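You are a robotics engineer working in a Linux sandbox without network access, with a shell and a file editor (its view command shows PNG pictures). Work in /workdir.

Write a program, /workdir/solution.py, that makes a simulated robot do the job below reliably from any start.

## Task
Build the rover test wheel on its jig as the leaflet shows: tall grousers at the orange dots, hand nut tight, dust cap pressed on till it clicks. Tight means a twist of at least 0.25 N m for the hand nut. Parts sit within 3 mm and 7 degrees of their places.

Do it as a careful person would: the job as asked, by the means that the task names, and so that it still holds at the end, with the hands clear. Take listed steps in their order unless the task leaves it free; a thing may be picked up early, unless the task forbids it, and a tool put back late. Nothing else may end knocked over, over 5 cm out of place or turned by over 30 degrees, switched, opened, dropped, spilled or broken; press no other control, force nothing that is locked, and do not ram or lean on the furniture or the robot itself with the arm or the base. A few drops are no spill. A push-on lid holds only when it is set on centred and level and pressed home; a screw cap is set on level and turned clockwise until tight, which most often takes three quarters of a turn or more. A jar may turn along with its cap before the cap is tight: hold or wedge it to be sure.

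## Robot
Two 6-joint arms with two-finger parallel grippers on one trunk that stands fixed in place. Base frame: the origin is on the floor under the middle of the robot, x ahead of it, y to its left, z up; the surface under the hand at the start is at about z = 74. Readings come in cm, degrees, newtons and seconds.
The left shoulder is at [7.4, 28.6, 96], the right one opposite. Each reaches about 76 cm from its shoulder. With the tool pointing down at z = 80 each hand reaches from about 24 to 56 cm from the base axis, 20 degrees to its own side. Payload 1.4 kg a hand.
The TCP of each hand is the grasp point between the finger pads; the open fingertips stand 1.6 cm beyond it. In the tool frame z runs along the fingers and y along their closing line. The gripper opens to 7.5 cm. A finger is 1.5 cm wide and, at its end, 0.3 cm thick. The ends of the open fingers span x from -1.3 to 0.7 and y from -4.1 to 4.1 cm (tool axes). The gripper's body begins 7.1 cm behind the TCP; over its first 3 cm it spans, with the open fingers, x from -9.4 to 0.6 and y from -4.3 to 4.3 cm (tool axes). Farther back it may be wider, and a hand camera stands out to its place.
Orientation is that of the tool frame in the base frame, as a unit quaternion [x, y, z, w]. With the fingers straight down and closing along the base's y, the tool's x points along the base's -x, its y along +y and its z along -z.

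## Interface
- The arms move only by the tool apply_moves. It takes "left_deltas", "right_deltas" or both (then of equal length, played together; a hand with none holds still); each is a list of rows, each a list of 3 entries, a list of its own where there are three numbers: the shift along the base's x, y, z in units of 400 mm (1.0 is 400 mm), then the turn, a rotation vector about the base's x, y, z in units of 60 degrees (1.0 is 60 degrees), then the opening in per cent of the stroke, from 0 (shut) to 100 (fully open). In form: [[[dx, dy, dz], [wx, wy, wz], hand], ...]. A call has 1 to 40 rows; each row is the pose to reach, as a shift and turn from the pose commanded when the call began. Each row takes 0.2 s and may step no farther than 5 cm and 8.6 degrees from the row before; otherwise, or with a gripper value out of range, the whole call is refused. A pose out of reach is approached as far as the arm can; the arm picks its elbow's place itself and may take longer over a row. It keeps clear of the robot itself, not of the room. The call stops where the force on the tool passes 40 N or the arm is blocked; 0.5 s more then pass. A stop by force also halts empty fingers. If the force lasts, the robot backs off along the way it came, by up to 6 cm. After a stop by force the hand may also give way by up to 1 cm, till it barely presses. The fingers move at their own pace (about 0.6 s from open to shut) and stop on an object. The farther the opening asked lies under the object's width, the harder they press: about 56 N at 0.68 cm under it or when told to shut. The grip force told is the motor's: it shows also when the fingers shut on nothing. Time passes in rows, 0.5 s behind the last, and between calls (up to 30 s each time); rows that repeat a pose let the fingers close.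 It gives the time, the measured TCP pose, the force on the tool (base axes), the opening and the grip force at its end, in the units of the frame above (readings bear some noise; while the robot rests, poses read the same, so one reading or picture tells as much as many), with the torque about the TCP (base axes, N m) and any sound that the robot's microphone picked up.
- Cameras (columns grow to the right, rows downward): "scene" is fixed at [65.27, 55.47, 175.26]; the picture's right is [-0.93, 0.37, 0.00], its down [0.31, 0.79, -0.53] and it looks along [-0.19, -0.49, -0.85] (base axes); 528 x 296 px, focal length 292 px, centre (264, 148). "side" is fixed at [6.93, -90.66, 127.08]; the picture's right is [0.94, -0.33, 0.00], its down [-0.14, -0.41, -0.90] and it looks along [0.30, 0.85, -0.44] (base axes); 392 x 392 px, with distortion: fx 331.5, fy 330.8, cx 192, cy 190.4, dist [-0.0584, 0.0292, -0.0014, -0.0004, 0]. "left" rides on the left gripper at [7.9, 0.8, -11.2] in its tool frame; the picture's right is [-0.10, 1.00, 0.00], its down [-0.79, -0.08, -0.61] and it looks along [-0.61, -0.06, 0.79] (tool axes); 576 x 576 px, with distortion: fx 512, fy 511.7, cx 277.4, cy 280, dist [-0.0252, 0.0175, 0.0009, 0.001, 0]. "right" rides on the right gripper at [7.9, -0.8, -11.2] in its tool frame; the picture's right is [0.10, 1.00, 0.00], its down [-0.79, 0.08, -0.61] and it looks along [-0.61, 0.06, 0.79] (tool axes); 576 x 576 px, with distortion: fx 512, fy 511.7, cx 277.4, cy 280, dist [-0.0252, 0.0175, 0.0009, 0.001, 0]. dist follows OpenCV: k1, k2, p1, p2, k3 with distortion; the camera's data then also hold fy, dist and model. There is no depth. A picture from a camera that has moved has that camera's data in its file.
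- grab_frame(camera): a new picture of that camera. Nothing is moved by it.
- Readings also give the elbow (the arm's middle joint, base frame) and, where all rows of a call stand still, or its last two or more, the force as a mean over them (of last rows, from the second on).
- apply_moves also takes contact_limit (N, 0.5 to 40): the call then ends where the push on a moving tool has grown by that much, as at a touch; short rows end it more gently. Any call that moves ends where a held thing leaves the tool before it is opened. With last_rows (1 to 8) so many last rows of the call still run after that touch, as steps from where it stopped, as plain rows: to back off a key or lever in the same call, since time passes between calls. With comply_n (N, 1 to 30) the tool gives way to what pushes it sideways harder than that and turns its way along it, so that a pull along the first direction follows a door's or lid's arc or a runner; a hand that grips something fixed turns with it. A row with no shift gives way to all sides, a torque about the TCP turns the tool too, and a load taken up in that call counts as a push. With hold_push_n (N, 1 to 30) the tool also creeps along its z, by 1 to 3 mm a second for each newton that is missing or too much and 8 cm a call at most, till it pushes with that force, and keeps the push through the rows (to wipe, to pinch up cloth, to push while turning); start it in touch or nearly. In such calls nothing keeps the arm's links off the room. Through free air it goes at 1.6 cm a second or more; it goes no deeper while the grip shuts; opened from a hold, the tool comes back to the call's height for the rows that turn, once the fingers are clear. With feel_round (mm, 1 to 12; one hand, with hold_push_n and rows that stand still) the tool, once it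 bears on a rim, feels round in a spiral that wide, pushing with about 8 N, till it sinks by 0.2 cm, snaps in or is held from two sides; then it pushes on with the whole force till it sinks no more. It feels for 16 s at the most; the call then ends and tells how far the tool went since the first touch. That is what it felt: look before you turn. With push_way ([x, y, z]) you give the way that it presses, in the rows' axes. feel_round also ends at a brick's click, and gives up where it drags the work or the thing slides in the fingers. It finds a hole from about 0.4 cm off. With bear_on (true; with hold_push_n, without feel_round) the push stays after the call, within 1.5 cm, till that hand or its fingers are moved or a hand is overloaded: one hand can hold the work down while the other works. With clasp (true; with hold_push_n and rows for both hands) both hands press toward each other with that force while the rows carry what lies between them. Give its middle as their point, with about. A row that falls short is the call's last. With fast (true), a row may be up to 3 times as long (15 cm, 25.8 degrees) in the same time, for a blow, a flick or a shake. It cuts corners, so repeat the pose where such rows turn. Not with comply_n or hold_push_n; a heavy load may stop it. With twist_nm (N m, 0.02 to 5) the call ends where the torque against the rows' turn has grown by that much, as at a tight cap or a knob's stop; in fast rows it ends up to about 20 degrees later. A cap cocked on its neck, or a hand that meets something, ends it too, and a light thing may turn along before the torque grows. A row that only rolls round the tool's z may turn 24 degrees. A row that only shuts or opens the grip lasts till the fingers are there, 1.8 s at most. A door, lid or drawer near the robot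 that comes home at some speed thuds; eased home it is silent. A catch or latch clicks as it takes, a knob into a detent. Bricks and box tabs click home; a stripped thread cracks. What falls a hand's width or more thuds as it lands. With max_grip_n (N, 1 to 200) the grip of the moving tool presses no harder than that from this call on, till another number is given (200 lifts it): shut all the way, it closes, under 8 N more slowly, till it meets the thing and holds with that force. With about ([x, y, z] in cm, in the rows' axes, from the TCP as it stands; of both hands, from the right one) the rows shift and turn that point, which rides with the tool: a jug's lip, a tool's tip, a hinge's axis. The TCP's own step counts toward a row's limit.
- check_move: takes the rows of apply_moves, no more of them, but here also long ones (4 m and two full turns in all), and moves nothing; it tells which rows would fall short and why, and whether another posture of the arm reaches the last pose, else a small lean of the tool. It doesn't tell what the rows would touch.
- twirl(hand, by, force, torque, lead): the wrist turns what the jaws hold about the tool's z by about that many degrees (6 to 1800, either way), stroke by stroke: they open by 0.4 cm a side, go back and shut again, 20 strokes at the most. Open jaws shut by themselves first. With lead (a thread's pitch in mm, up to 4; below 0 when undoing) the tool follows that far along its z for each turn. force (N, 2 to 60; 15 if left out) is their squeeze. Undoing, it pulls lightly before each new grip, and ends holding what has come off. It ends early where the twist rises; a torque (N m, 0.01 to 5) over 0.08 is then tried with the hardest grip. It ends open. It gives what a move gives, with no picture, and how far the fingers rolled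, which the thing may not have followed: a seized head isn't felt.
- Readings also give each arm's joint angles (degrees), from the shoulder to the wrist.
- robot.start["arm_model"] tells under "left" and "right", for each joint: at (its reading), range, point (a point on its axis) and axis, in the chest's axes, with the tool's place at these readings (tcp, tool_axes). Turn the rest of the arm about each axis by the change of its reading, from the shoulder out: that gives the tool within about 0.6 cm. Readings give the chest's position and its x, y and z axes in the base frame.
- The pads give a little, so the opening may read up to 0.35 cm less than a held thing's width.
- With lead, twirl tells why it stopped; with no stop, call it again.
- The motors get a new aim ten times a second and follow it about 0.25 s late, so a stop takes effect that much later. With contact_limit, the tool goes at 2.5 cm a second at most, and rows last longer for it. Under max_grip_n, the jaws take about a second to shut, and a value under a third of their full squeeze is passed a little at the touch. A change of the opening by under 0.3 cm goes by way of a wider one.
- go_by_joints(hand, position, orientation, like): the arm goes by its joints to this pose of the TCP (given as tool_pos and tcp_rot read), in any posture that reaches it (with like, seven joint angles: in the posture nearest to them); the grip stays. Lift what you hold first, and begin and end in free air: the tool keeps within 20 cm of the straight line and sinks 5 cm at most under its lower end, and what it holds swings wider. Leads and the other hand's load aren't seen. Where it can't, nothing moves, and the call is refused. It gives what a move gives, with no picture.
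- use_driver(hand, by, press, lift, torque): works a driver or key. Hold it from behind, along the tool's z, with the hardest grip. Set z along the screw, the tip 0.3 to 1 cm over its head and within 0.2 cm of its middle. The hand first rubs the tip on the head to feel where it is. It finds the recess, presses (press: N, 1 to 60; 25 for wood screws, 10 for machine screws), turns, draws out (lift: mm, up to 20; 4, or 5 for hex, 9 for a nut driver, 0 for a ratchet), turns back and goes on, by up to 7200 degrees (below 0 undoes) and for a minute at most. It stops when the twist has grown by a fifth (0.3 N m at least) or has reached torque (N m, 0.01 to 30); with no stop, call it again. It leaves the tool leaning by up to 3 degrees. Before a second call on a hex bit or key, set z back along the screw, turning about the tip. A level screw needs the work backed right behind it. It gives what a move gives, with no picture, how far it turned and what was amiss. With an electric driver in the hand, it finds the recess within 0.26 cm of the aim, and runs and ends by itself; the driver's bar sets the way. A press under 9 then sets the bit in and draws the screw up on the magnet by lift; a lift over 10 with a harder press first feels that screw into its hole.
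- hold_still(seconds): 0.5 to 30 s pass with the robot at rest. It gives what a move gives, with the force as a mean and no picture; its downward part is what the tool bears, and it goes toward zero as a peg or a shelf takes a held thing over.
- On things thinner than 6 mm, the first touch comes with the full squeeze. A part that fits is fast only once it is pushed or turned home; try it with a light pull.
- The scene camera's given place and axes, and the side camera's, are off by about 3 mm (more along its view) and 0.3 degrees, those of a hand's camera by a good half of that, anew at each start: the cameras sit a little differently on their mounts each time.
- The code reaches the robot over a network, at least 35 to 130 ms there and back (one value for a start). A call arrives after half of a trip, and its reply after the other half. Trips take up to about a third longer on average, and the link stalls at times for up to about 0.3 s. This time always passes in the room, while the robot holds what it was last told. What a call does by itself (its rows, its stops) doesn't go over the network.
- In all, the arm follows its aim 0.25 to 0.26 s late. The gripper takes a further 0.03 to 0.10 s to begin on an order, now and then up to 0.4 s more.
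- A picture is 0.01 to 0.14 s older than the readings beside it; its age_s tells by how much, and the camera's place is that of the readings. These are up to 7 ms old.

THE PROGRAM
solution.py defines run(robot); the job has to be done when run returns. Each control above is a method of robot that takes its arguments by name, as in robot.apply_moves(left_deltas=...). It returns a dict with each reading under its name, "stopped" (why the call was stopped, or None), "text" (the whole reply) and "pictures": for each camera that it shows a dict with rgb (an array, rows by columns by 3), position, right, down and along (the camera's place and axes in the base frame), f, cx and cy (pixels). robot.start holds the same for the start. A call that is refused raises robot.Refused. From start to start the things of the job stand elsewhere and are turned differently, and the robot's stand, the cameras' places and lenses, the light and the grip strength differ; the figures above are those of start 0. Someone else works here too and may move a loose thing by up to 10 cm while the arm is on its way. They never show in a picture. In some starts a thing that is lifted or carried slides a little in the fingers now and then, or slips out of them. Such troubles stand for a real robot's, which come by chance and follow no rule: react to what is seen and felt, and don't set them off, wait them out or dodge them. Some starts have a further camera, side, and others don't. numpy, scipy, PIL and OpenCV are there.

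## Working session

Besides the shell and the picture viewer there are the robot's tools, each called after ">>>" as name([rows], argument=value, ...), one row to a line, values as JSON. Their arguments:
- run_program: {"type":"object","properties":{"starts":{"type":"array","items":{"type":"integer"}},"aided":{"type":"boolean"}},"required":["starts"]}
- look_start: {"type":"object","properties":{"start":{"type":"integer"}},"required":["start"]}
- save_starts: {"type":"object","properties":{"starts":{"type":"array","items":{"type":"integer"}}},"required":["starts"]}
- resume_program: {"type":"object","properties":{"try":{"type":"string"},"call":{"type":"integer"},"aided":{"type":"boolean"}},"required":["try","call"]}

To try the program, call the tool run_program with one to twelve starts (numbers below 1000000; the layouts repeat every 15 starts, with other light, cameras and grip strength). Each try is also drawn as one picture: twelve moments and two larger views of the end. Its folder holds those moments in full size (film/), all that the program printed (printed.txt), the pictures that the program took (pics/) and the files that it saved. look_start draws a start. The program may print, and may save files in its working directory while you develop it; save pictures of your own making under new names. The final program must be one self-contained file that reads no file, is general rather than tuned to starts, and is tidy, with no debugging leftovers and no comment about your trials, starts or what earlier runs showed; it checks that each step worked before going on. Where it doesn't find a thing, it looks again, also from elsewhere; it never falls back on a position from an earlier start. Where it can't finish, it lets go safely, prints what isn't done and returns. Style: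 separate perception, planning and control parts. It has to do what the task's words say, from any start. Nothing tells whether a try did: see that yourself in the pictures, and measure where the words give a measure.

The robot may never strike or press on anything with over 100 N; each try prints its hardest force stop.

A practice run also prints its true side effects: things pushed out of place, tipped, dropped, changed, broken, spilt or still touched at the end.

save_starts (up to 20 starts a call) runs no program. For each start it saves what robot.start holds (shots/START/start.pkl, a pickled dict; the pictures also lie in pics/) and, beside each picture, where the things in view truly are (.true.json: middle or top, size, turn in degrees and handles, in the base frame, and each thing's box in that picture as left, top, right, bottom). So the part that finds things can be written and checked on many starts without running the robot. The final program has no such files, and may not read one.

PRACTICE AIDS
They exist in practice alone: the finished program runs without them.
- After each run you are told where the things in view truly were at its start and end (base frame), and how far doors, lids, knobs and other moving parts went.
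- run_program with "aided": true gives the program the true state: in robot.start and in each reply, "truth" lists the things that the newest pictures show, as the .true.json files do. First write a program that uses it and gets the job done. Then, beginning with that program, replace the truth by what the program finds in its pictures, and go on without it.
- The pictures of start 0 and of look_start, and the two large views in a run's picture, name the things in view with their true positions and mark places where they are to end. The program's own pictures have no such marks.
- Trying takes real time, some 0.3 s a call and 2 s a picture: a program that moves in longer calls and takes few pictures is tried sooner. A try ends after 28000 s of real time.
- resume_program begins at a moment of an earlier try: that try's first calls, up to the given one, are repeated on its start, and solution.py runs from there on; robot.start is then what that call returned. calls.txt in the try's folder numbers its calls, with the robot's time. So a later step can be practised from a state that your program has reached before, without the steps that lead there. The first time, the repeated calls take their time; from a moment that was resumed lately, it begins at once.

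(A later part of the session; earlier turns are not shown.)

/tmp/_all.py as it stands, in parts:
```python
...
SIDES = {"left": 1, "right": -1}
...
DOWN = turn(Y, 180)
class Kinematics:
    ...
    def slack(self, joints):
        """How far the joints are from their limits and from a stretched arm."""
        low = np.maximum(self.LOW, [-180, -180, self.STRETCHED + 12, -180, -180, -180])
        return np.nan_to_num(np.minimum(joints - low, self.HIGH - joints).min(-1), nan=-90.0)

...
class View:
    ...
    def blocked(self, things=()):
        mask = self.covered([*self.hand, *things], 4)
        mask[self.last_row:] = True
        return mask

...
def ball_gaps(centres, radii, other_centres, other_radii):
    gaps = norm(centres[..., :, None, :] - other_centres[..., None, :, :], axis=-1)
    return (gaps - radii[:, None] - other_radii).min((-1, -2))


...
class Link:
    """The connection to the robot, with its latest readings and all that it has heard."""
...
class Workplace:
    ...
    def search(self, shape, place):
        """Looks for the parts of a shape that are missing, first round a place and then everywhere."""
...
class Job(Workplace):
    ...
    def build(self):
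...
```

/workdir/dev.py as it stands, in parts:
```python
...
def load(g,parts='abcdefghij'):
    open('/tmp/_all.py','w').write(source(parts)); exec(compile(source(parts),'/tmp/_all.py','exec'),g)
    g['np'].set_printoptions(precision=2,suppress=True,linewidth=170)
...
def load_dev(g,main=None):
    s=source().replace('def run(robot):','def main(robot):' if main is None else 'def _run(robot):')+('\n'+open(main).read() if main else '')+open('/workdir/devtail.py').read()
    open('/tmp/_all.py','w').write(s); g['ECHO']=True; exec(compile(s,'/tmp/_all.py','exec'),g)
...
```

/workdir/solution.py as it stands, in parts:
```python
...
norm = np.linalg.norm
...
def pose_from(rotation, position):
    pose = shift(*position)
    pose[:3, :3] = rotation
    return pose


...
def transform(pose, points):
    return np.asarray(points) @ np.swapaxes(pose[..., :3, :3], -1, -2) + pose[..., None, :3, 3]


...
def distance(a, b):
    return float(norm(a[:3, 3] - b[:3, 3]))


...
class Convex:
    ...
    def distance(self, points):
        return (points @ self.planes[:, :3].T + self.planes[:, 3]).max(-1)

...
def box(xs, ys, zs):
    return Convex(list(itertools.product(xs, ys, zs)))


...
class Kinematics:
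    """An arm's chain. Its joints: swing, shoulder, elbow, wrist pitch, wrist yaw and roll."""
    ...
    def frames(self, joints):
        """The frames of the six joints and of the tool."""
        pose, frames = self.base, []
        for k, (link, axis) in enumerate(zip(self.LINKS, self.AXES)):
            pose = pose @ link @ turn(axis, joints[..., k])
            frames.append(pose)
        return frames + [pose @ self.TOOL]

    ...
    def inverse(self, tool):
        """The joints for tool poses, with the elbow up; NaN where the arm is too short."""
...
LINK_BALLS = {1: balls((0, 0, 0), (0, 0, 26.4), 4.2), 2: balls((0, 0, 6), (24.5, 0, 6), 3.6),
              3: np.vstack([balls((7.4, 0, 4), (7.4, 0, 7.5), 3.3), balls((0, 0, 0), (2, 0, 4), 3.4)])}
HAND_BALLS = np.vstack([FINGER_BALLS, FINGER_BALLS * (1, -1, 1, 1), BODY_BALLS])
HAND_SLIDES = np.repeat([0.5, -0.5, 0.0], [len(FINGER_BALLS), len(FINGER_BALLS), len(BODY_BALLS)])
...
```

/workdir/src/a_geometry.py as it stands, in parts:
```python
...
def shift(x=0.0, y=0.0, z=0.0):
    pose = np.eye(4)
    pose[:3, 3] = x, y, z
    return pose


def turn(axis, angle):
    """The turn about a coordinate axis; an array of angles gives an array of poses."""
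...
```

```bash
cd /workdir && cat dev.py devtail.py ed.py brief.py; cat calls.py held.py loose.py show.py
```

```text
import glob,pickle,sys
def source(parts='abcdefghij'):
    return ''.join(open(f).read() for f in sorted(glob.glob('/workdir/src/*.py')) if f.split('/')[-1][0] in parts)
def load(g,parts='abcdefghij'):
    open('/tmp/_all.py','w').write(source(parts)); exec(compile(source(parts),'/tmp/_all.py','exec'),g)
    g['np'].set_printoptions(precision=2,suppress=True,linewidth=170)
def start(s): return pickle.load(open(f'/workdir/shots/{s}/start.pkl','rb'))
def overlay(g,view,things,size=400,pad=10,others=(),box=None):
    import numpy as np, cv2
    P=[];F=[]
    for t in things:
        pts,found,n,sg,seen=g['match_edges'](view,t,[*view.hand,*others],2)
        u=view.project(g['transform'](t.pose,pts)); P.append(u); F.append(np.nan_to_num(np.linalg.norm(found-u,axis=1),nan=9)<1)
    P=np.vstack(P) if P else np.zeros((0,2)); F=np.concatenate(F) if F else []
    if box is not None: c,h=np.array(box[:2],float),box[2]
    elif len(P): c=(P.min(0)+P.max(0))/2; h=(P.max(0)-P.min(0)).max()/2+pad
    else: c,h=np.array([288,288.]),288
    z=size/(2*h); M=np.array([[z,0,size/2-z*c[0]],[0,z,size/2-z*c[1]]])
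    im=cv2.warpAffine((255*(np.clip(view.image[:,:,::-1],0,255)/255)**.8).astype('uint8'),M,(size,size),flags=cv2.INTER_CUBIC)
    for u,f in zip(P,F): cv2.circle(im,tuple(np.round((M@np.r_[u,1])*16).astype(int).tolist()),16,(0,255,0) if f else (255,0,255),-1,cv2.LINE_AA,4)
    return im
def build(main=None):
    s=source()
    if main is None: s=s.replace('def run(robot):','def main(robot):')
    else: s=s.replace('def run(robot):','def _run(robot):')+'\n'+open(main).read()
    open('/workdir/solution.py','w').write(s+open('/workdir/devtail.py').read())
class Done(BaseException): pass
class Replay:
    """plays a recorded run back"""
    class Refused(Exception): pass
    def __init__(s,run,upto=10**9):
        s.start,s.log=pickle.load(open(f'/workdir/runs/{run}/log.pkl','rb')); s.k=0; s.upto=upto
        s.pics=[f for f in sorted(glob.glob(f'/workdir/runs/{run}/pics/*.png'),key=lambda f:int(f.split('/')[-1].split('_')[0])) if not f.split('/')[-1].startswith('000_')]; s.p=0
    def __getattr__(s,name):
        def call(**kw):
            import cv2,copy
            if s.k>=min(len(s.log),s.upto): raise Done()
            n,k,r=s.log[s.k]
            if n!=name: print('replay diverges at',s.k,n,name); raise Done()
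            s.k+=1; r=copy.deepcopy(r)
            for c,p in r['pictures'].items():
                assert c in s.pics[s.p]; p['rgb']=cv2.imread(s.pics[s.p])[:,:,::-1].copy(); s.p+=1
            return r
        return call
def load_dev(g,main=None):
    s=source().replace('def run(robot):','def main(robot):' if main is None else 'def _run(robot):')+('\n'+open(main).read() if main else '')+open('/workdir/devtail.py').read()
    open('/tmp/_all.py','w').write(s); g['ECHO']=True; exec(compile(s,'/tmp/_all.py','exec'),g)
def truth(s):
    import json
    T={}
    for f in glob.glob(f'/workdir/shots/{s%15}/pics/*.true.json'):
        for t in json.load(open(f))['things']: T[(t['name'],tuple(t['centre']))]=t
    return list(T.values())
class Fake:
    """kinematic stand-in: no physics, start pictures only"""
    class Refused(Exception): pass
    def __init__(s,g,st): s.g=g; s.start=st; s.r=dict(st); s.t=0; s.rows=0
    def apply_moves(s,**kw):
        g=s.g; np=g['np']; R=g['Rotation']
        for side in ('left','right'):
            rows=kw.get(side+'_deltas')
            if rows:
                P=np.array([[0,0,0]]+[r[0] for r in rows])*40; W=R.from_rotvec(np.array([[0,0,0]]+[r[1] for r in rows])*60,degrees=True)
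                assert len(rows)<=40 and np.linalg.norm(np.diff(P,axis=0),axis=1).max()<=5 and np.degrees((W[1:]*W[:-1].inv()).magnitude()).max()<=8.6,(np.diff(P,axis=0),np.degrees((W[1:]*W[:-1].inv()).magnitude()))
                s.r[side+'_tool_pos']=list(s.r[side+'_tool_pos']+P[-1]); s.r[side+'_tcp_rot']=list((W[-1]*R.from_quat(s.r[side+'_tcp_rot'])).as_quat()); s.r[side+'_grip_width']=rows[-1][2]*.075
                s.t+=.2*len(rows)+.6
        return dict(s.r,stopped=None,text='',time=s.t,pictures={})
    def grab_frame(s,camera): return dict(pictures={camera:s.start['pictures'][camera]},text='',stopped=None)
def restore(g,start,L):
    """bench, eyes, view and held part of a saved look"""
    S={s.name:s for s in g['STEPS']}
    cal=g['Calibration'](start,L['jig']); cal.state,cal.covariance,cal.seen_at=L['cal'][0].copy(),L['cal'][1].copy(),dict(L['cal'][2])
    b=g['Bench'](L['jig']); T=lambda t:g['Thing'](S[t[0]],t[1].copy(),t[2])
    b.mounted=[T(t) for t in L['mounted']]; b.loose=[T(t) for t in L['loose']]
    v=g['HandView'](L['picture'],L['side'],L['joints'],L['camera'],L['opening'],L['load']); v.set_tool(L['tool'])
    return g['Eyes'](cal,b),v,L['held'] and T(L['held'])
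def looks(run): return pickle.load(open(f'/workdir/runs/{run}/looks.pkl','rb'))


# ---------------------------------------------------------------- development only
import pickle, time, traceback
np.set_printoptions(precision=2, suppress=True, linewidth=170)
LOG = []
def note(*a):
    s = ' '.join(f'{x:.2f}' if isinstance(x, float) else str(x) for x in a)
    s = f'[{len(LOG)} t{LOG[-1][2].get("time", 0) if LOG else 0:.0f} cpu{time.process_time():.0f}] ' + s
    if globals().get('ECHO'): print(s)
    else: open('notes.txt', 'a').write(s + '\n')
class Logged:
    def __init__(s, robot):
        s.robot, s.start, s.Refused, s.t = robot, robot.start, robot.Refused, 0
    def __getattr__(s, name):
        def call(**kw):
            r = getattr(s.robot, name)(**kw); s.t = r.get('time', s.t)
            slim = dict(r, time=s.t, pictures={c: {k: v for k, v in p.items() if k != 'rgb'} for c, p in r.get('pictures', {}).items()})
            LOG.append((name, kw, slim))
            if r.get('stopped') or 'out of reach' in r['text']: note('STOP', r.get('stopped'), [l for l in r['text'].split('\n') if 'out of reach' in l][:1])
            snd = [l for l in r['text'].split('\n') if any(w in l for w in ('sound', 'heard', 'click', 'thud', 'crack'))]
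            if snd: note('SOUND', snd)
            return r
        return call
def truly(job, arm, goal):
    T = job.link.readings.get('truth')
    if not T: return
    sh = arm.held.shape; mine = transform(arm.tool @ arm.held.pose, [sh.middle])[0]; want = transform(goal, [sh.middle])[0]
    t = [t for t in T if sh.name in t['name']]
    if not t: return
    t = min(t, key=lambda t: norm(mine - t['centre'])); j = job.bench.jig.pose[:3, 3]
    hub = np.array([min((45.5, 50.5, 55.5), key=lambda x: abs(x - j[0])), min((-6.8, -1.8, 3.2, 8.2), key=lambda y: abs(y - j[1])), 75])
    rel = (t['centre'] - hub) - (mine - j)
    if sh in GROUSERS:
        d = [t for t in T if t['name'] == 'wheel drum']
        if not d: return
        a = d[0]['yaw'] + 18; a += 36 * round(wrap(math.degrees(math.atan2(*(want - j)[1::-1])) - a) / 36)
        rel = (t['centre'] - transform(shift(*d[0]['centre'][:2], 75) @ turn(Z, a), [(7.975 + sh.middle[0], 0, want[2] - 75)])[0]) - (mine - want)
    note('  TRUE-mine', goal[:3, :3].T @ rel, 'z', t['centre'][2], 'tilt', t['tilt'], 'cam', unit(goal[:3, :3].T @ (mine - (arm.tool @ arm.camera)[:3, 3])))
SNAPS = {}
def snapshot(job):
    th = lambda t: t and (t.shape.name, t.pose.copy(), t.seat)
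    c, b = job.calibration, job.bench
    SNAPS[len(LOG)] = dict(cal=(c.state.copy(), c.covariance.copy(), dict(c.seen_at)), mounted=[th(t) for t in b.mounted], loose=[th(t) for t in b.loose],
        empty={s.name: [STEPS[s].index(x) for x in v] for s, v in job.empty.items()},
        arms=[(a.command, a.aim, a.ways, a.camera, a.asked_opening, th(a.held), a.bearing) for a in job.arms])
def resumed(robot, run, call):
    start, _ = pickle.load(open(f'/workdir/runs/{run}/log.pkl', 'rb')); snap = pickle.load(open(f'/workdir/runs/{run}/snaps.pkl', 'rb'))[call]
    now, robot.start = robot.start, start
    job = Job(robot); job.link.readings.update(now)
    S = {s.name: s for s in STEPS}; T = lambda t: t and Thing(S[t[0]], t[1].copy(), t[2])
    c, b = job.calibration, job.bench
    c.state, c.covariance, c.seen_at = snap['cal']
    b.mounted, b.loose = [T(t) for t in snap['mounted']], [T(t) for t in snap['loose']]
    job.eyes.reseat(); job.empty = {S[n]: [STEPS[S[n]][k] for k in v] for n, v in snap['empty'].items()}
    for a, v in zip(job.arms, snap['arms']):
        a.command, a.aim, a.ways, a.camera, a.asked_opening, held, a.bearing = v; a.held = T(held)
    return job
def hooked(pick):
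    def call(job, move):
        snapshot(job); note('snap', len(LOG)); r = pick(job, move); snapshot(job); return r
    return call
Job.pick = hooked(Job.pick)
def run(robot):
    logged = Logged(robot)
    try: main(logged)
    except Exception: print(traceback.format_exc()[-900:]); note(traceback.format_exc())
    finally:
        if not globals().get('ECHO'): pickle.dump((logged.start, LOG), open('log.pkl', 'wb')); pickle.dump(SNAPS, open('snaps.pkl', 'wb'))
def edit(p,*pairs):
    p='/workdir/src/'+[f for f in sorted(__import__('os').listdir('/workdir/src')) if f.startswith(p)][0]
    s=open(p).read()
    for a,b in pairs:
        if isinstance(a,tuple): i=s.index(a[0]); j=s.index(a[1],i) if a[1] else len(s); s=s[:i]+b+s[j:]; continue
        assert s.count(a)==1,(p,a,s.count(a))
        s=s.replace(a,b)
    open(p,'w').write(s)
import sys,re
for run in sys.argv[1:]:
    print('==',run); cur=''
    for l in open(f'/workdir/runs/{run}/notes.txt'):
        m=re.match(r'\[(\d+) t(\d+) cpu\d+\] +(.*)',l)
        if not m: continue
        k,t,s=m.groups(); s=re.sub(r'\s+',' ',s).replace('[ ','[')
        w=s.split()[0]
        if w=='pick':
            print(cur); p=s.split(); cur=f'{k} t{t} {p[1][0].upper()} {p[2]} {p[3][:3]} {p[-1]}'; last=None
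        elif w=='TRUE-mine': last=s.split('z')[0][10:]+'cam'+s.split('cam')[1]
        elif w=='lower' and last: cur+=' T'+last; last=None
        elif w=='FEEL': cur+=' FEEL'
        elif w=='STANDING': cur+=' st '+s.split()[1]
        elif w=='held' and float(s.split()[1])<0.7: cur+=' HELD?'+s.split()[1]
        elif w in('TROUBLE','STOP','SOUND'): cur+=f'\n   {k} '+s[:170]
    print(cur)
import pickle,sys,numpy as np
st,L=pickle.load(open(f'/workdir/runs/{sys.argv[1]}/log.pkl','rb')); side=sys.argv[2]; what=sys.argv[5] if len(sys.argv)>5 else None
for k in range(int(sys.argv[3]),int(sys.argv[4])+1):
    n,kw,r=L[k-1]; T=[t for t in r.get('truth') or [] if what and what in t['name']]
    if n=='grab_frame': print(k,'look',[(t['centre'],t['yaw'],t['tilt']) for t in T]); continue
    rows=kw.get(side+'_deltas')
    if not rows: print(k,n,'other'); continue
    print(k,'t%.1f'%r['time'],len(rows),'rows w%.0f'%rows[-1][2],{a:b for a,b in kw.items() if 'deltas' not in a},r[side+'_tool_pos'],'F',r[side+'_ft_force'],'T',r[side+'_ft_torque'],'w',r[side+'_grip_width'],r[side+'_grip_force'],(r['stopped'] or '')[11:60])
# held.py half RUN:call,call ... : overlays of the held fit
import dev,sys,tile,warnings; warnings.simplefilter('ignore')
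dev.load_dev(globals()); half=int(sys.argv[1]); ims=[]
for a in sys.argv[2:]:
    run,ks=a.split(':'); st,LL=dev.looks(run)
    for L in LL:
        if L['k'] in eval(ks+','):
            e,v,h=dev.restore(globals(),st,L); e.sight_held(v,h); t=Thing(h.shape,v.tool@h.pose)
            c=v.project(t.middle[None])[0]
            im=dev.overlay(globals(),v,[t],size=500,box=(*c,half)); ims.append(im)
tile.tile(ims,'v/a.png',min(3,len(ims)),1)
# loose.py half shape x,y RUN:call,call ... : overlays of the loose-part fits
import dev,sys,tile,warnings; warnings.simplefilter('ignore')
dev.load_dev(globals()); half=int(sys.argv[1]); sh=eval(sys.argv[2]); P=np.array([*eval(sys.argv[3]),77.]); ims=[]
for a in sys.argv[4:]:
    run,ks=a.split(':'); st,LL=dev.looks(run)
    for L in LL:
        if L['k'] in eval(ks+','):
            e,v,h=dev.restore(globals(),st,L); e.sight_holders(v); found=e.sight_kind(v,sh,P)
            print(L['k'],[(t.middle,round(yaw_of(t.pose)),t.shape.stance_of(t.pose)) for t in found])
            ims.append(dev.overlay(globals(),v,found,size=500,box=(*v.project(P[None])[0],half)))
tile.tile(ims,'v/a.png',min(3,len(ims)),1)
import dev,sys,tile,warnings
warnings.simplefilter('ignore')
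# show.py RUN call,call,... : replays with the run's own solution.py and overlays at the looks
RUN=sys.argv[1]; ks=eval(sys.argv[2]+','); half=int(sys.argv[3]) if len(sys.argv)>3 else 160
import os
src=open(f'runs/{RUN}/solution.py').read() if os.path.exists(f'runs/{RUN}/solution.py') else open('solution.py').read()
ECHO=True; exec(compile(src,'sol','exec')); note=lambda *a:None
rep=dev.Replay(RUN,max(ks)); ims=[]; sw=Eyes.sight_wheel; SAVE={}
def sight(s,view,held=(),sw=sw):
    r=sw(s,view,held)
    if rep.k in ks:
        c=view.project(held[0].middle[None])[0]-(0,half*.3) if held else (288,200)
        ims.append(dev.overlay(globals(),view,[*held,*([r] if r else [])],size=600,box=(*c,half),others=held))
    return r
Eyes.sight_wheel=sight
try: main(rep)
except dev.Done: pass
tile.tile(ims,'v/a.png',min(3,len(ims)),1)
```

```bash
cd /workdir && python brief.py 015_start3 015_start5 | cut -c1-220 | tail -70
```

```text
== 015_start3

37 t103 R hub spa seat T[-0.07 -0.2 -0.06] cam [0.93 0.05 -0.36] st -0.06
52 t135 L wheel dru seat
   54 TROUBLE the fingers missed the wheel drum
60 t150 L wheel dru seat T[-0.06 -0.05 0.23] cam [-0.85 0.04 -0.53] st 0.00
76 t182 R tall gro seat T[0.01 -0.04 0.12] cam [-0.06 0.68 -0.73] st -0.05
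90 t209 L tall gro seat T[-0.02 -0.05 0. ] cam [-0.05 -0.69 -0.72] st -0.04
108 t243 R tall gro seat T[-0.09 -0.03 -0.06] cam [-0.61 -0.06 -0.79] st 0.32
124 t270 R tall gro seat T[-0.06 -0.02 0.01] cam [0.79 0.05 -0.61] FEEL st 0.00
139 t304 L tall gro seat T[-0.03 0.04 -0.04] cam [-0.54 0.04 -0.84] st 0.14
155 t333 R short gro seat T[-0.02 -0.05 0.15] cam [-0.04 0.6 -0.8 ] FEEL st -0.11
169 t362 R short gro seat T[-0.05 0.01 0.22] cam [-0.05 0.68 -0.73] st -0.30
185 t392 R short gro seat HELD?0.59 T[-0.03 0. -0.02] cam [0.08 -0.41 -0.91] st 0.32
203 t426 R short gro stage
   204 STOP None ["right hand out of reach, approached as far as the arm can: row 3 (row 3: the arm would meet the robot's body; short by 0.5 cm and 1.0 degrees)"]
   204 TROUBLE the right arm was stopped: out of reach
208 t438 R short gro stage HELD?0.57
221 t471 L short gro stage
233 t497 L short gro seat T[-0.03 -0.01 0.06] cam [-0.75 0.06 -0.66] st 0.10
254 t540 R short gro stage
   255 STOP None ["right hand out of reach, approached as far as the arm can: row 3 (row 3: the arm would meet the robot's body; short by 0.5 cm and 1.0 degrees)"]
   255 TROUBLE the right arm was stopped: out of reach
259 t549 R short gro stage
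   260 STOP None ["right hand out of reach, approached as far as the arm can: row 3 (row 3: the arm would meet the robot's body; short by 0.5 cm and 1.0 degrees)"]
   260 TROUBLE the right arm was stopped: out of reach
264 t558 R short gro stage
   265 STOP None ["right hand out of reach, approached as far as the arm can: row 3 (row 3: the arm would meet the robot's body; short by 0.4 cm and 1.0 degrees)"]
   265 TROUBLE the right arm was stopped: out of reach
269 t567 R short gro stage
   270 STOP None ["right hand out of reach, approached as far as the arm can: row 3 (row 3: the arm would meet the robot's body; short by 0.5 cm and 1.0 degrees)"]
   270 TROUBLE the right arm was stopped: out of reach
274 t576 R short gro stage
   275 STOP None ["right hand out of reach, approached as far as the arm can: row 3 (row 3: the arm would meet the robot's body; short by 0.3 cm and 1.0 degrees)"]
   275 TROUBLE the right arm was stopped: out of reach
279 t584 R short gro stage
   280 STOP None ["right hand out of reach, approached as far as the arm can: row 3 (row 3: the arm would meet the robot's body; short by 0.4 cm and 1.0 degrees)"]
   280 TROUBLE the right arm was stopped: out of reach
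284 t594 R short gro stage
   285 STOP None ["right hand out of reach, approached as far as the arm can: row 3 (row 3: the arm would meet the robot's body; short by 0.6 cm and 1.0 degrees)"]
   285 TROUBLE the right arm was stopped: out of reach
289 t604 R short gro stage
   290 STOP None ["right hand out of reach, approached as far as the arm can: row 3 (row 3: the arm would meet the robot's body; short by 0.5 cm and 1.0 degrees)"]
   290 TROUBLE the right arm was stopped: out of reach
294 t612 R short gro stage
   295 STOP None ["right hand out of reach, approached as far as the arm can: row 3 (row 3: the arm would meet the robot's body; short by 0.5 cm and 1.0 degrees)"]
   295 TROUBLE the right arm was stopped: out of reach
== 015_start5

54 t166 L hub spa seat T[-0.08 -0.06 -0.05] cam [0.92 -0.05 -0.39] st 0.13
72 t205 L wheel dru seat T[0.05 0.08 -0.07] cam [-0.84 0.04 -0.54] st 0.00
87 t230 L tall gro seat T[-0.1 0.01 -0.06] cam [0.05 0.76 -0.65] FEEL FEEL T[0. 0.09 -0.1 ] cam [0.06 0.76 -0.65] st 0.17
115 t284 L tall gro seat T[-0.01 0.05 0.01] cam [-0.72 0.04 -0.7 ] st -0.03
133 t317 R tall gro seat T[-0.05 0.01 0.1 ] cam [-0.05 0.77 -0.64] st -0.01
147 t344 L tall gro seat T[-0.02 -0.02 0. ] cam [-0.06 -0.75 -0.65] st -0.04
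```

```bash
cd /workdir; python calls.py 015_start3 right 252 262 | cut -c1-250; tail -5 runs/015_start5/notes.txt | cut -c1-200; sed -n 1,3p runs/015_start5/notes.txt | cut -c1-200; grep -n "survey" runs/015_start5/notes.txt runs/015_start9/notes.txt
```

```text
252 apply_moves other
253 t539.7 19 rows w100 {} [21.76, -30.15, 82.67] F [-0.4, -0.5, 0.9] T [-0.01, 0.0, -0.02] w 7.48 0.0 
254 look []
255 t541.8 14 rows w48 {} [20.28, -30.25, 80.76] F [3.8, -0.7, -1.3] T [-0.06, 0.05, -0.03] w 3.59 0.0 
256 t542.6 1 rows w48 {} [20.2, -30.27, 80.75] F [1.4, -0.7, 0.0] T [0.04, 0.05, -0.03] w 3.59 0.0 
257 t543.8 3 rows w48 {} [20.16, -30.32, 84.61] F [0.0, -0.8, -2.3] T [0.01, -0.09, 0.04] w 3.59 0.0 
258 t548.7 10 rows w100 {} [21.77, -30.15, 82.68] F [-0.1, -0.3, 0.8] T [0.0, 0.01, 0.05] w 7.48 0.1 
259 look []
260 t550.6 14 rows w48 {} [20.2, -30.24, 80.64] F [0.6, -1.0, 0.3] T [0.0, 0.02, 0.01] w 3.59 0.0 
261 t551.4 1 rows w48 {} [20.2, -30.24, 80.64] F [0.8, -0.2, -0.9] T [-0.02, 0.02, 0.04] w 3.59 0.0 
262 t552.6 3 rows w48 {} [20.16, -30.2, 84.63] F [0.2, -1.0, -2.5] T [-0.02, -0.09, -0.01] w 3.59 0.2 
[153 t355 cpu71]   err [-0.03 -0.    0.21  0.17  0.1  -0.75] wheel drum
[154 t358 cpu71]  lower 4.40 [-0.05 -0.03 -0.   -0.14 -0.04 -0.01]
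[155 t359 cpu71]  lower 2.40 [-0.07 -0.   -0.04 -0.4   0.05  0.07]
[158 t361 cpu72]   seated tall grouser (1.0, 77.0, array([-0.01,  0.08, -0.04,  0.67,  0.7 ,  0.25]))
[158 t361 cpu72]  STANDING -0.04
[3 t8 cpu1]   holders 0.00 0.00 [0. 0. 0. 0. 0. 0.]
[5 t12 cpu1]   holders 0.85 158.00 [-0.11  0.13 -0.02 -0.05 -0.01  0.08]
[7 t17 cpu2]   holders 0.00 0.00 [ 0. -0.  0.  0.  0.  0.]
runs/015_start5/notes.txt:17:[34 t78 cpu28] survey [('tall grouser', 4)]
runs/015_start5/notes.txt:26:[52 t145 cpu55] survey [('short grouser', 4)]
runs/015_start9/notes.txt:15:[34 t78 cpu29] survey [('short grouser', 4)]
runs/015_start9/notes.txt:24:[52 t144 cpu60] survey []
```

View /workdir/runs/015_start3/film.png

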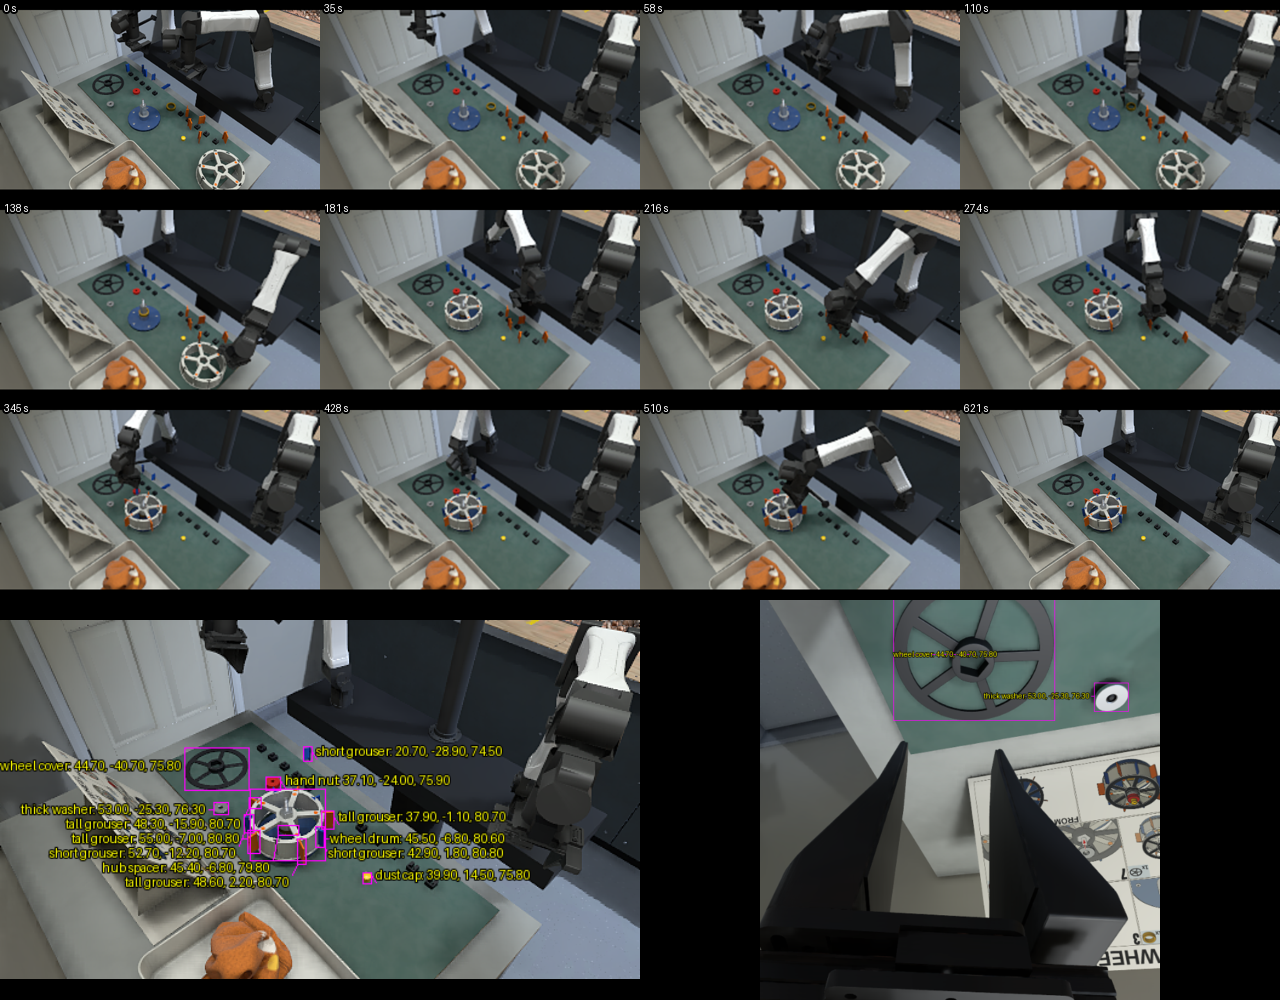

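```bash
cd /workdir && cat > /tmp/a.py <<'E'
import dev,pickle,warnings; warnings.simplefilter('ignore')
dev.load_dev(globals())
st,L=pickle.load(open('runs/015_start3/log.pkl','rb'))
ch=Kinematics('right',st)
plat=box((-10, 16.2), (-43.3, 43.3), (79.8, 86.2))
for k in (204,209,255,260,265,270,275,280,285,290,295):
    r=L[k-1][2]; P=pose_from(Rotation.from_quat(r['right_tcp_rot']).as_matrix(), r['right_tool_pos']); q=ch.inverse(P)
    fr=ch.frames(q); loc=HAND_BALLS[:,:3]+(r['right_grip_width']*HAND_SLIDES)[:,None]*(0,1,0)
    h=transform(P,loc); g=plat.distance(h)-HAND_BALLS[:,3]
    links=np.vstack([transform(fr[j],s[:,:3]) for j,s in LINK_BALLS.items()]); R=np.concatenate([s[:,3] for s in LINK_BALLS.values()])
    gg=norm(h[:,None]-links[None,:12],axis=2)-HAND_BALLS[:,3:4]-R[:12]
    print(k,P[:3,3],'z',P[:3,2],'x',P[:3,0],'q',q,'plat',g.min().round(2),loc[g.argmin()],'own',gg.min().round(2), np.unravel_index(gg.argmin(),gg.shape), 'L3',(plat.distance(links[-6:])-R[-6:]).min().round(2))
print(L[254][2]['text'][-700:])
E
python /tmp/a.py; grep -l check_move runs/*/solution.py old/* *.py 2>/dev/null | head
```

```text
204 [ 20.16 -30.25  80.62] z [-0.35  0.01 -0.94] x [-0.64 -0.74  0.23] q [  7.1   16.19  47.48  46.85   2.99 -40.68] plat 1.65 [0.52 1.94 1.45] own 1.65 (np.int64(128), np.int64(11)) L3 12.25
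209 [ 20.41 -17.86  76.18] z [-0.24  0.29 -0.93] x [-0.97 -0.07  0.23] q [18.6  24.66 50.51 23.39 20.57 15.17] plat 0.91 [  8.7  -0.8 -11.8] own 2.39 (np.int64(128), np.int64(11)) L3 9.98
255 [ 20.28 -30.25  80.76] z [-0.36  0.   -0.93] x [-0.64 -0.73  0.24] q [  7.23  16.3   46.98  47.39   2.78 -40.41] plat 1.78 [0.52 1.93 1.45] own 1.63 (np.int64(128), np.int64(11)) L3 12.34
260 [ 20.2  -30.24  80.64] z [-0.35  0.   -0.94] x [-0.64 -0.73  0.24] q [  7.43  15.97  47.6   46.65   2.62 -40.13] plat 1.71 [0.52 1.93 1.45] own 1.65 (np.int64(128), np.int64(11)) L3 12.3
265 [ 20.2  -30.31  80.58] z [-0.35  0.01 -0.94] x [-0.64 -0.73  0.23] q [  7.06  16.14  47.58  46.61   2.8  -40.64] plat 1.7 [0.52 1.93 1.45] own 1.65 (np.int64(128), np.int64(11)) L3 12.24
270 [ 20.3  -30.28  80.79] z [-0.35  0.   -0.94] x [-0.64 -0.73  0.24] q [  7.24  15.97  47.16  47.24   2.63 -40.32] plat 1.81 [0.52 1.93 1.45] own 1.63 (np.int64(128), np.int64(11)) L3 12.43
275 [ 20.23 -30.36  80.7 ] z [-0.35  0.01 -0.94] x [-0.64 -0.73  0.23] q [  6.92  15.7   47.63  46.76   2.73 -40.65] plat 1.74 [0.52 1.93 1.45] own 1.65 (np.int64(128), np.int64(11)) L3 12.4
280 [ 20.24 -30.41  80.76] z [-0.35  0.   -0.94] x [-0.64 -0.73  0.24] q [  6.94  15.9   47.36  47.12   2.53 -40.6 ] plat 1.75 [0.52 1.93 1.45] own 1.64 (np.int64(128), np.int64(11)) L3 12.4
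285 [ 20.28 -30.23  80.71] z [-0.35  0.01 -0.94] x [-0.64 -0.73  0.23] q [  7.23  16.03  47.29  47.01   2.86 -40.48] plat 1.78 [0.52 1.93 1.45] own 1.64 (np.int64(128), np.int64(11)) L3 12.37
290 [ 20.19 -30.25  80.67] z [-0.35  0.01 -0.94] x [-0.64 -0.73  0.23] q [  7.11  15.86  47.6   46.75   2.9  -40.33] plat 1.7 [0.52 1.93 1.45] own 1.65 (np.int64(128), np.int64(11)) L3 12.35
295 [ 20.31 -30.27  80.7 ] z [-0.35  0.   -0.94] x [-0.63 -0.74  0.23] q [  7.34  16.02  47.31  46.93   2.64 -40.58] plat 1.81 [0.52 1.93 1.45] own 1.64 (np.int64(128), np.int64(11)) L3 12.37

left_joint angles: [-20.1, 1.8, 0.0, 87.9, 75.2, 89.9, -0.1]
left_elbow: [8.72, 31.01, 122.4]
right_tool_pos: [20.28, -30.25, 80.76]
right_tcp_rot: [-0.393, 0.901, 0.074, -0.165]
right_ft_force: [3.8, -0.7, -1.3]
right_ft_torque: [-0.06, 0.05, -0.03]
right_grip_width: 3.59
right_grip_force: 0.0
right_joint angles: [7.3, 16.3, 0.0, 136.9, 47.5, 87.2, -40.4]
right_elbow: [15.29, -28.8, 121.29]
right hand out of reach, approached as far as the arm can: row 3 (row 3: the arm would meet the robot's body; short by 0.5 cm and 1.0 degrees)
right joints allow a turn about the tool's z of: [160.0, -60.0]
chest position: [0.0, 0.0, 95.99]
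chest axes: [[1.0, 0.0, 0.0], [0.0, 1.0, 0.0], [0.0, 0.0, 1.0]]
runs/002_start0/solution.py
```

```bash
cd /workdir && cat > /tmp/main_probe.py <<'E'
def main(robot):
    link = Link(robot); rng = np.random.default_rng(1); out = []
    plat = box((-10, 16.2), (-43.3, 43.3), (79.8, 86.2))
    for side in SIDES:
        ch = Kinematics(side, robot.start)
        start = pose_from(Rotation.from_quat(robot.start[side + '_tcp_rot']).as_matrix(), robot.start[side + '_tool_pos'])
        n = 0
        while n < 450:
            P = shift(rng.uniform(16, 30), SIDES[side] * rng.uniform(-5, 55), rng.uniform(74, 92)) @ turn(Z, rng.uniform(-180, 180)) @ turn(Y, rng.uniform(-55, 45)) @ DOWN
            q = ch.inverse(P)
            if ch.slack(q) < 3: continue
            w = rng.choice([3.0, 3.6, 4.5, 7.5])
            loc = HAND_BALLS[:, :3] + (w * HAND_SLIDES)[:, None] * (0, 1, 0)
            h = transform(P, loc); g = plat.distance(h) - HAND_BALLS[:, 3]
            own = ball_gaps(h, HAND_BALLS[:, 3], transform(ch.frames(q)[1], LINK_BALLS[1][:, :3]), LINK_BALLS[1][:, 3])
            if not (-1 < min(g.min(), own) < 4): continue
            row = [((P - start)[:3, 3] / 40).tolist(), (Rotation.from_matrix(P[:3, :3] @ start[:3, :3].T).as_rotvec(degrees=True) / 60).tolist(), 100 * w / 7.5]
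            r = robot.robot.check_move(**{side + '_deltas': [row]})
            out.append((side, P, w, r['text'])); n += 1
    pickle.dump(out, open('probe.pkl', 'wb'))
    print(out[0][3]); print(r.keys())
E
python -c "import dev; dev.build('/tmp/main_probe.py')"
```

```text
(no output)
```

>>> run_program(starts=[3], aided=true)

```text
start 3: the program ran to its end; ended at 87 s after 900 calls; force stops 0; side effects: none; picture: runs/016_start3/film.png
truly, at the start (base frame, cm): hub spacer middle [30.5, -3.4, 75.8], turned -103.0 degrees; wheel drum middle [42.0, 36.3, 78.0], turned 2.0 degrees; tall grouser middle [27.9, 5.2, 77.8], turned -136.0 degrees; short grouser middle [20.7, -18.0, 74.5], turned -89.0 degrees; tall grouser middle [32.8, 11.9, 77.8], turned 62.0 degrees; short grouser middle [20.7, -28.9, 74.5], turned -44.0 degrees; tall grouser middle [26.7, 13.7, 77.8], turned -29.0 degrees; short grouser middle [24.5, -32.0, 77.8], turned -69.0 degrees; tall grouser middle [35.1, 19.8, 77.8], turned 39.0 degrees; short grouser middle [22.5, -36.7, 76.8], turned 45.0 degrees; tall grouser middle [26.5, 27.5, 77.8], turned 57.0 degrees; short grouser middle [29.2, -42.6, 77.8], turned 176.0 degrees; wheel cover middle [44.7, -40.7, 75.8], turned 169.0 degrees; thick washer middle [53.0, -25.3, 76.3], turned -90.0 degrees; hand nut middle [37.1, -24.0, 75.9], turned 164.0 degrees; dust cap middle [39.9, 14.5, 75.8], turned 24.0 degrees
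truly, at the end (base frame, cm): hub spacer middle [30.5, -3.4, 75.8], turned -103.0 degrees; wheel drum middle [42.0, 36.3, 78.0], turned 2.0 degrees; tall grouser middle [27.9, 5.2, 77.8], turned -136.0 degrees; short grouser middle [20.7, -18.0, 74.5], turned -89.0 degrees; tall grouser middle [32.8, 11.9, 77.8], turned 62.0 degrees; short grouser middle [20.7, -28.9, 74.5], turned -44.0 degrees; tall grouser middle [26.7, 13.7, 77.8], turned -29.0 degrees; short grouser middle [24.5, -32.0, 77.8], turned -69.0 degrees; tall grouser middle [35.1, 19.8, 77.8], turned 39.0 degrees; short grouser middle [22.5, -36.7, 76.8], turned 45.0 degrees; tall grouser middle [26.5, 27.5, 77.8], turned 57.0 degrees; short grouser middle [29.2, -42.6, 77.8], turned 176.0 degrees; wheel cover middle [44.7, -40.7, 75.8], turned 169.0 degrees; thick washer middle [53.0, -25.3, 76.3], turned -90.0 degrees; hand nut middle [37.1, -24.0, 75.9], turned 164.0 degrees; dust cap middle [39.9, 14.5, 75.8], turned 24.0 degrees
every row is in reach
dict_keys(['stopped', 'text', 'every row is in reach', 'truth', 'pictures'])
```

```bash
cd /workdir && cat > /tmp/a.py <<'E'
import dev,pickle,warnings,re,collections; warnings.simplefilter('ignore')
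dev.load_dev(globals())
st,L=pickle.load(open('runs/016_start3/log.pkl','rb')); out=pickle.load(open('runs/016_start3/probe.pkl','rb'))
print(collections.Counter(re.sub(r'[\d.-]+','#',o[3])[:200] for o in out).most_common(8))
plat=box((-10, 16.2), (-43.3, 43.3), (79.8, 86.2))
rows=[]
for side,P,w,t in out:
    ch=Kinematics(side,st); q=ch.inverse(P)
    loc=HAND_BALLS[:,:3]+(w*HAND_SLIDES)[:,None]*(0,1,0); h=transform(P,loc); g=plat.distance(h)-HAND_BALLS[:,3]
    fing=HAND_SLIDES!=0; cam=(HAND_SLIDES==0)&(loc[:,0]>1)
    own=ball_gaps(h, HAND_BALLS[:, 3], transform(ch.frames(q)[1], LINK_BALLS[1][:, :3]), LINK_BALLS[1][:, 3])
    rows.append((g[fing].min(),g[cam].min(),g[~fing&~cam].min(),own,'every row' not in t,'body' in t))
R=np.array(rows)
for j,n in enumerate(('fing','cam','body','own')):
    others=np.delete(R[:,:4],j,1).min(1)>np.maximum(R[:,j]+1,3)
    print(n,[(float(lo),int(((R[:,j]>lo)&(R[:,j]<lo+.5)&others).sum()),int(R[(R[:,j]>lo)&(R[:,j]<lo+.5)&others,4].sum())) for lo in np.arange(-1,4,.5)])
E
python /tmp/a.py
```

```text
[('every row is in reach', 550), ("left hand would fall short: row # (row #: the arm would meet the robot's body; short by # cm and # degrees; no clear posture reaches the last pose from here; it does with the tool turned by [#, #, #] ", 79), ("right hand would fall short: row # (row #: the arm would meet the robot's body; short by # cm and # degrees; no clear posture reaches the last pose from here; it does with the tool turned by [#, #, #]", 69), ('right hand would fall short: row # (row #: the arm would meet the other arm; short by # cm and # degrees; no clear posture reaches the last pose from here; it does with the tool turned by [#, #, #] de', 54), ("left hand would fall short: row # (row #: the arm would meet the robot's body; short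 by # cm and # degrees; another posture of the arm reaches the last pose)", 45), ("left hand would fall short: row # (row #: the arm would meet the robot's body; short by # cm and # degrees; no clear posture reaches the last pose from here)", 28), ("right hand would fall short: row # (row #: the arm would meet the robot's body; short by # cm and # degrees; no clear posture reaches the last pose from here)", 25), ('right hand would fall short: row # (row #: the arm would meet the other arm; short by # cm and # degrees; no clear posture reaches the last pose from here)', 22)]
fing [(-1.0, 6, 6), (-0.5, 17, 14), (0.0, 19, 9), (0.5, 27, 14), (1.0, 29, 8), (1.5, 40, 6), (2.0, 35, 5), (2.5, 44, 7), (3.0, 48, 7), (3.5, 43, 7)]
cam [(-1.0, 12, 5), (-0.5, 13, 6), (0.0, 8, 3), (0.5, 13, 1), (1.0, 15, 2), (1.5, 16, 2), (2.0, 17, 2), (2.5, 13, 3), (3.0, 12, 3), (3.5, 14, 3)]
body [(-1.0, 0, 0), (-0.5, 0, 0), (0.0, 0, 0), (0.5, 0, 0), (1.0, 0, 0), (1.5, 0, 0), (2.0, 0, 0), (2.5, 2, 1), (3.0, 1, 0), (3.5, 0, 0)]
own [(-1.0, 0, 0), (-0.5, 3, 2), (0.0, 2, 1), (0.5, 5, 2), (1.0, 4, 1), (1.5, 8, 3), (2.0, 4, 0), (2.5, 6, 1), (3.0, 2, 0), (3.5, 0, 0)]
```

```bash
cd /workdir && cat >> /tmp/a.py <<'E'
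print()
keep=np.array(['other arm' not in o[3] for o in out]); blocked=np.array(['no clear' in o[3] for o in out])
for j,n in enumerate(('fing','cam','body','own')):
    others=keep&(np.delete(R[:,:4],j,1).min(1)>np.maximum(R[:,j]+1,2.5))
    print(n,[(float(lo),int(((R[:,j]>lo)&(R[:,j]<lo+.5)&others).sum()),int(blocked[(R[:,j]>lo)&(R[:,j]<lo+.5)&others].sum())) for lo in np.arange(-1,4,.5)])
for o,r,k,b in zip(out,R,keep,blocked):
    if k and b and r[:4].min()>1.0: print(o[0],o[1][:3,3],o[1][:3,2],o[2],r[:4],Kinematics(o[0],st).inverse(o[1]).round(),re.search(r'short by [\d.]+',o[3])[0])
E
python /tmp/a.py | tail -n +7 | cut -c1-200 | head -50
```

```text
fing [(-1.0, 8, 8), (-0.5, 16, 11), (0.0, 23, 11), (0.5, 30, 10), (1.0, 31, 4), (1.5, 36, 0), (2.0, 32, 0), (2.5, 39, 0), (3.0, 43, 0), (3.5, 39, 0)]
cam [(-1.0, 12, 4), (-0.5, 12, 3), (0.0, 6, 1), (0.5, 14, 0), (1.0, 19, 2), (1.5, 18, 0), (2.0, 15, 0), (2.5, 12, 0), (3.0, 10, 0), (3.5, 11, 0)]
body [(-1.0, 0, 0), (-0.5, 1, 0), (0.0, 0, 0), (0.5, 0, 0), (1.0, 0, 0), (1.5, 1, 0), (2.0, 0, 0), (2.5, 2, 0), (3.0, 1, 0), (3.5, 0, 0)]
own [(-1.0, 0, 0), (-0.5, 5, 3), (0.0, 5, 3), (0.5, 7, 0), (1.0, 6, 2), (1.5, 10, 1), (2.0, 4, 0), (2.5, 6, 0), (3.0, 2, 0), (3.5, 0, 0)]
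left [21.41 15.35 89.74] [ 0.64 -0.36 -0.68] 3.6 [3.46 3.48 8.37 1.17] [-54. -47.  71.  22.  18. -17.] short by 0.6
left [21.03  0.23 80.67] [-0.13  0.25 -0.96] 3.6 [ 2.15  5.62  2.15 12.76] [-63.  49.  -9.  67.  -0.  -1.] short by 0.7
left [20.59 27.92 91.16] [ 0.3   0.36 -0.88] 3.6 [ 3.29 15.39  7.11  1.89] [-57. -26.  60.  65.  27.  71.] short by 0.4
left [23.42 -4.76 76.35] [ 0.14 -0.76 -0.64] 3.6 [ 2.47  1.97  1.69 17.12] [-58.  30.  54. -42. -16.  14.] short by 1.2
left [19.04  5.99 76.01] [-0.34  0.32 -0.88] 3.6 [ 1.42  2.21  2.64 12.32] [-56.  53.   2.  62.  -6. -11.] short by 0.8
left [17.37 24.64 89.93] [-0.01 -0.08 -1.  ] 4.5 [ 2.11 14.36 10.01  1.14] [  1. -35.  58.  67.  -4. -84.] short by 1.9
left [17.39 39.05 90.13] [ 0.12 -0.03 -0.99] 3.6 [ 2.29 14.91  9.78  1.35] [  64.  -35.   58.   65.   -7. -100.] short by 12.0
left [20.95  7.79 82.09] [-0.2  -0.54 -0.82] 3.0 [ 1.37  6.52  1.88 13.74] [-44.   2.  54.  18. -32.  61.] short by 0.9
left [21.71 36.52 82.02] [ 0.09  0.21 -0.97] 3.6 [1.36 3.49 2.68 4.7 ] [ 24. -13.  64.  29.   9. -42.] short by 1.3
left [21.17 45.28 79.54] [ 0.15 -0.11 -0.98] 3.0 [ 1.77  3.98  1.08 12.08] [ 42.   4.  56.  28. -10.  78.] short by 1.4
left [18.45 28.83 90.75] [ 0.28  0.48 -0.83] 3.6 [ 2.93  7.77 10.49  1.14] [-32. -36.  57.  71.  34. -91.] short by 2.5
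right [ 21.97 -22.18  79.87] [-0.05  0.17 -0.98] 4.5 [1.83 5.03 1.96 8.66] [ 3.  1. 64. 28. 10. 77.] short by 0.7
right [20.26 -8.71 83.87] [-0.17  0.32 -0.93] 3.0 [ 1.86  8.58  2.83 13.05] [33.  5. 52. 32. 21. 95.] short by 0.7
right [ 21.43 -26.27  81.63] [-0.04 -0.12 -0.99] 3.6 [1.77 6.44 2.16 5.41] [ 29.   1.  56.  38.  -5. -42.] short by 0.5
right [ 21.58 -16.68  76.04] [-0.01  0.22 -0.98] 3.0 [1.8  2.39 1.06 7.76] [ 19.  11.  70.   6.  12. 105.] short by 2.5
right [ 20.35 -16.41  85.31] [ 0.16  0.47 -0.87] 3.6 [1.03 3.19 5.28 3.04] [ 36. -27.  66.  25.  17. -32.] short by 0.7
right [ 20.07 -32.51  86.16] [-0.06  0.27 -0.96] 3.6 [1.23 7.09 6.76 2.76] [ -12.  -22.   59.   60.   15. -114.] short by 0.9
right [ 23.79 -26.33  76.83] [-0.14  0.38 -0.91] 3.6 [2.05 8.7  1.95 9.7 ] [   3.    8.   62.   27.   23. -108.] short by 0.7
right [ 22.59 -42.36  85.32] [ 0.52 -0.31 -0.8 ] 7.5 [1.63 1.42 4.78 2.04] [-39. -35.  74.  15.   5.  -7.] short by 9.1
right [20.18 -4.55 82.95] [-0.5   0.55 -0.67] 3.0 [ 1.39  9.61  3.26 16.75] [ 42.  15.  41.  34.  48. -90.] short by 1.3
right [ 22.16 -44.95  87.52] [ 0.68 -0.28 -0.68] 7.5 [3.78 1.15 6.11 4.  ] [-56. -39.  74.  14.  24. -25.] short by 9.7
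right [ 21.22 -42.36  88.85] [ 0.77 -0.14 -0.62] 3.6 [3.1  1.28 6.96 3.77] [-64. -48.  74.  27.  39. -40.] short by 9.8
right [ 19.97 -26.35  85.63] [-0.21 -0.62 -0.75] 3.6 [1.37 8.5  2.16 4.39] [ 43.  25.  37.  65. -18. -22.] short by 1.2
right [ 21.24 -33.13  75.23] [-0.17 -0.42 -0.89] 3.0 [2.65 1.68 2.44 8.52] [ 21.  30.  55.  24. -19. -44.] short by 0.7
```

```bash
cd /workdir && sed -i 's/^    ch=Kinematics(side,st); q=ch.inverse(P)/    ch=Kinematics(side,st); q=ch.inverse(P); w=7.5/' /tmp/a.py && python /tmp/a.py | tail -n +7 | cut -c1-200 | head -50
```

```text
fing [(-1.0, 11, 11), (-0.5, 30, 22), (0.0, 24, 3), (0.5, 30, 0), (1.0, 43, 0), (1.5, 55, 0), (2.0, 42, 0), (2.5, 41, 0), (3.0, 33, 0), (3.5, 23, 0)]
cam [(-1.0, 12, 4), (-0.5, 12, 3), (0.0, 6, 1), (0.5, 13, 0), (1.0, 17, 2), (1.5, 13, 0), (2.0, 14, 0), (2.5, 12, 0), (3.0, 9, 0), (3.5, 8, 0)]
body [(-1.0, 0, 0), (-0.5, 0, 0), (0.0, 0, 0), (0.5, 0, 0), (1.0, 0, 0), (1.5, 1, 0), (2.0, 0, 0), (2.5, 0, 0), (3.0, 0, 0), (3.5, 0, 0)]
own [(-1.0, 0, 0), (-0.5, 4, 2), (0.0, 4, 2), (0.5, 8, 1), (1.0, 6, 1), (1.5, 9, 0), (2.0, 5, 0), (2.5, 5, 0), (3.0, 2, 0), (3.5, 0, 0)]
left [21.41 15.35 89.74] [ 0.64 -0.36 -0.68] 3.6 [3.   3.48 8.37 1.17] [-54. -47.  71.  22.  18. -17.] short by 0.6
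right [ 22.59 -42.36  85.32] [ 0.52 -0.31 -0.8 ] 7.5 [1.63 1.42 4.78 2.04] [-39. -35.  74.  15.   5.  -7.] short by 9.1
right [ 22.16 -44.95  87.52] [ 0.68 -0.28 -0.68] 7.5 [3.78 1.15 6.11 4.  ] [-56. -39.  74.  14.  24. -25.] short by 9.7
right [ 21.22 -42.36  88.85] [ 0.77 -0.14 -0.62] 3.6 [2.87 1.28 6.96 3.77] [-64. -48.  74.  27.  39. -40.] short by 9.8
```

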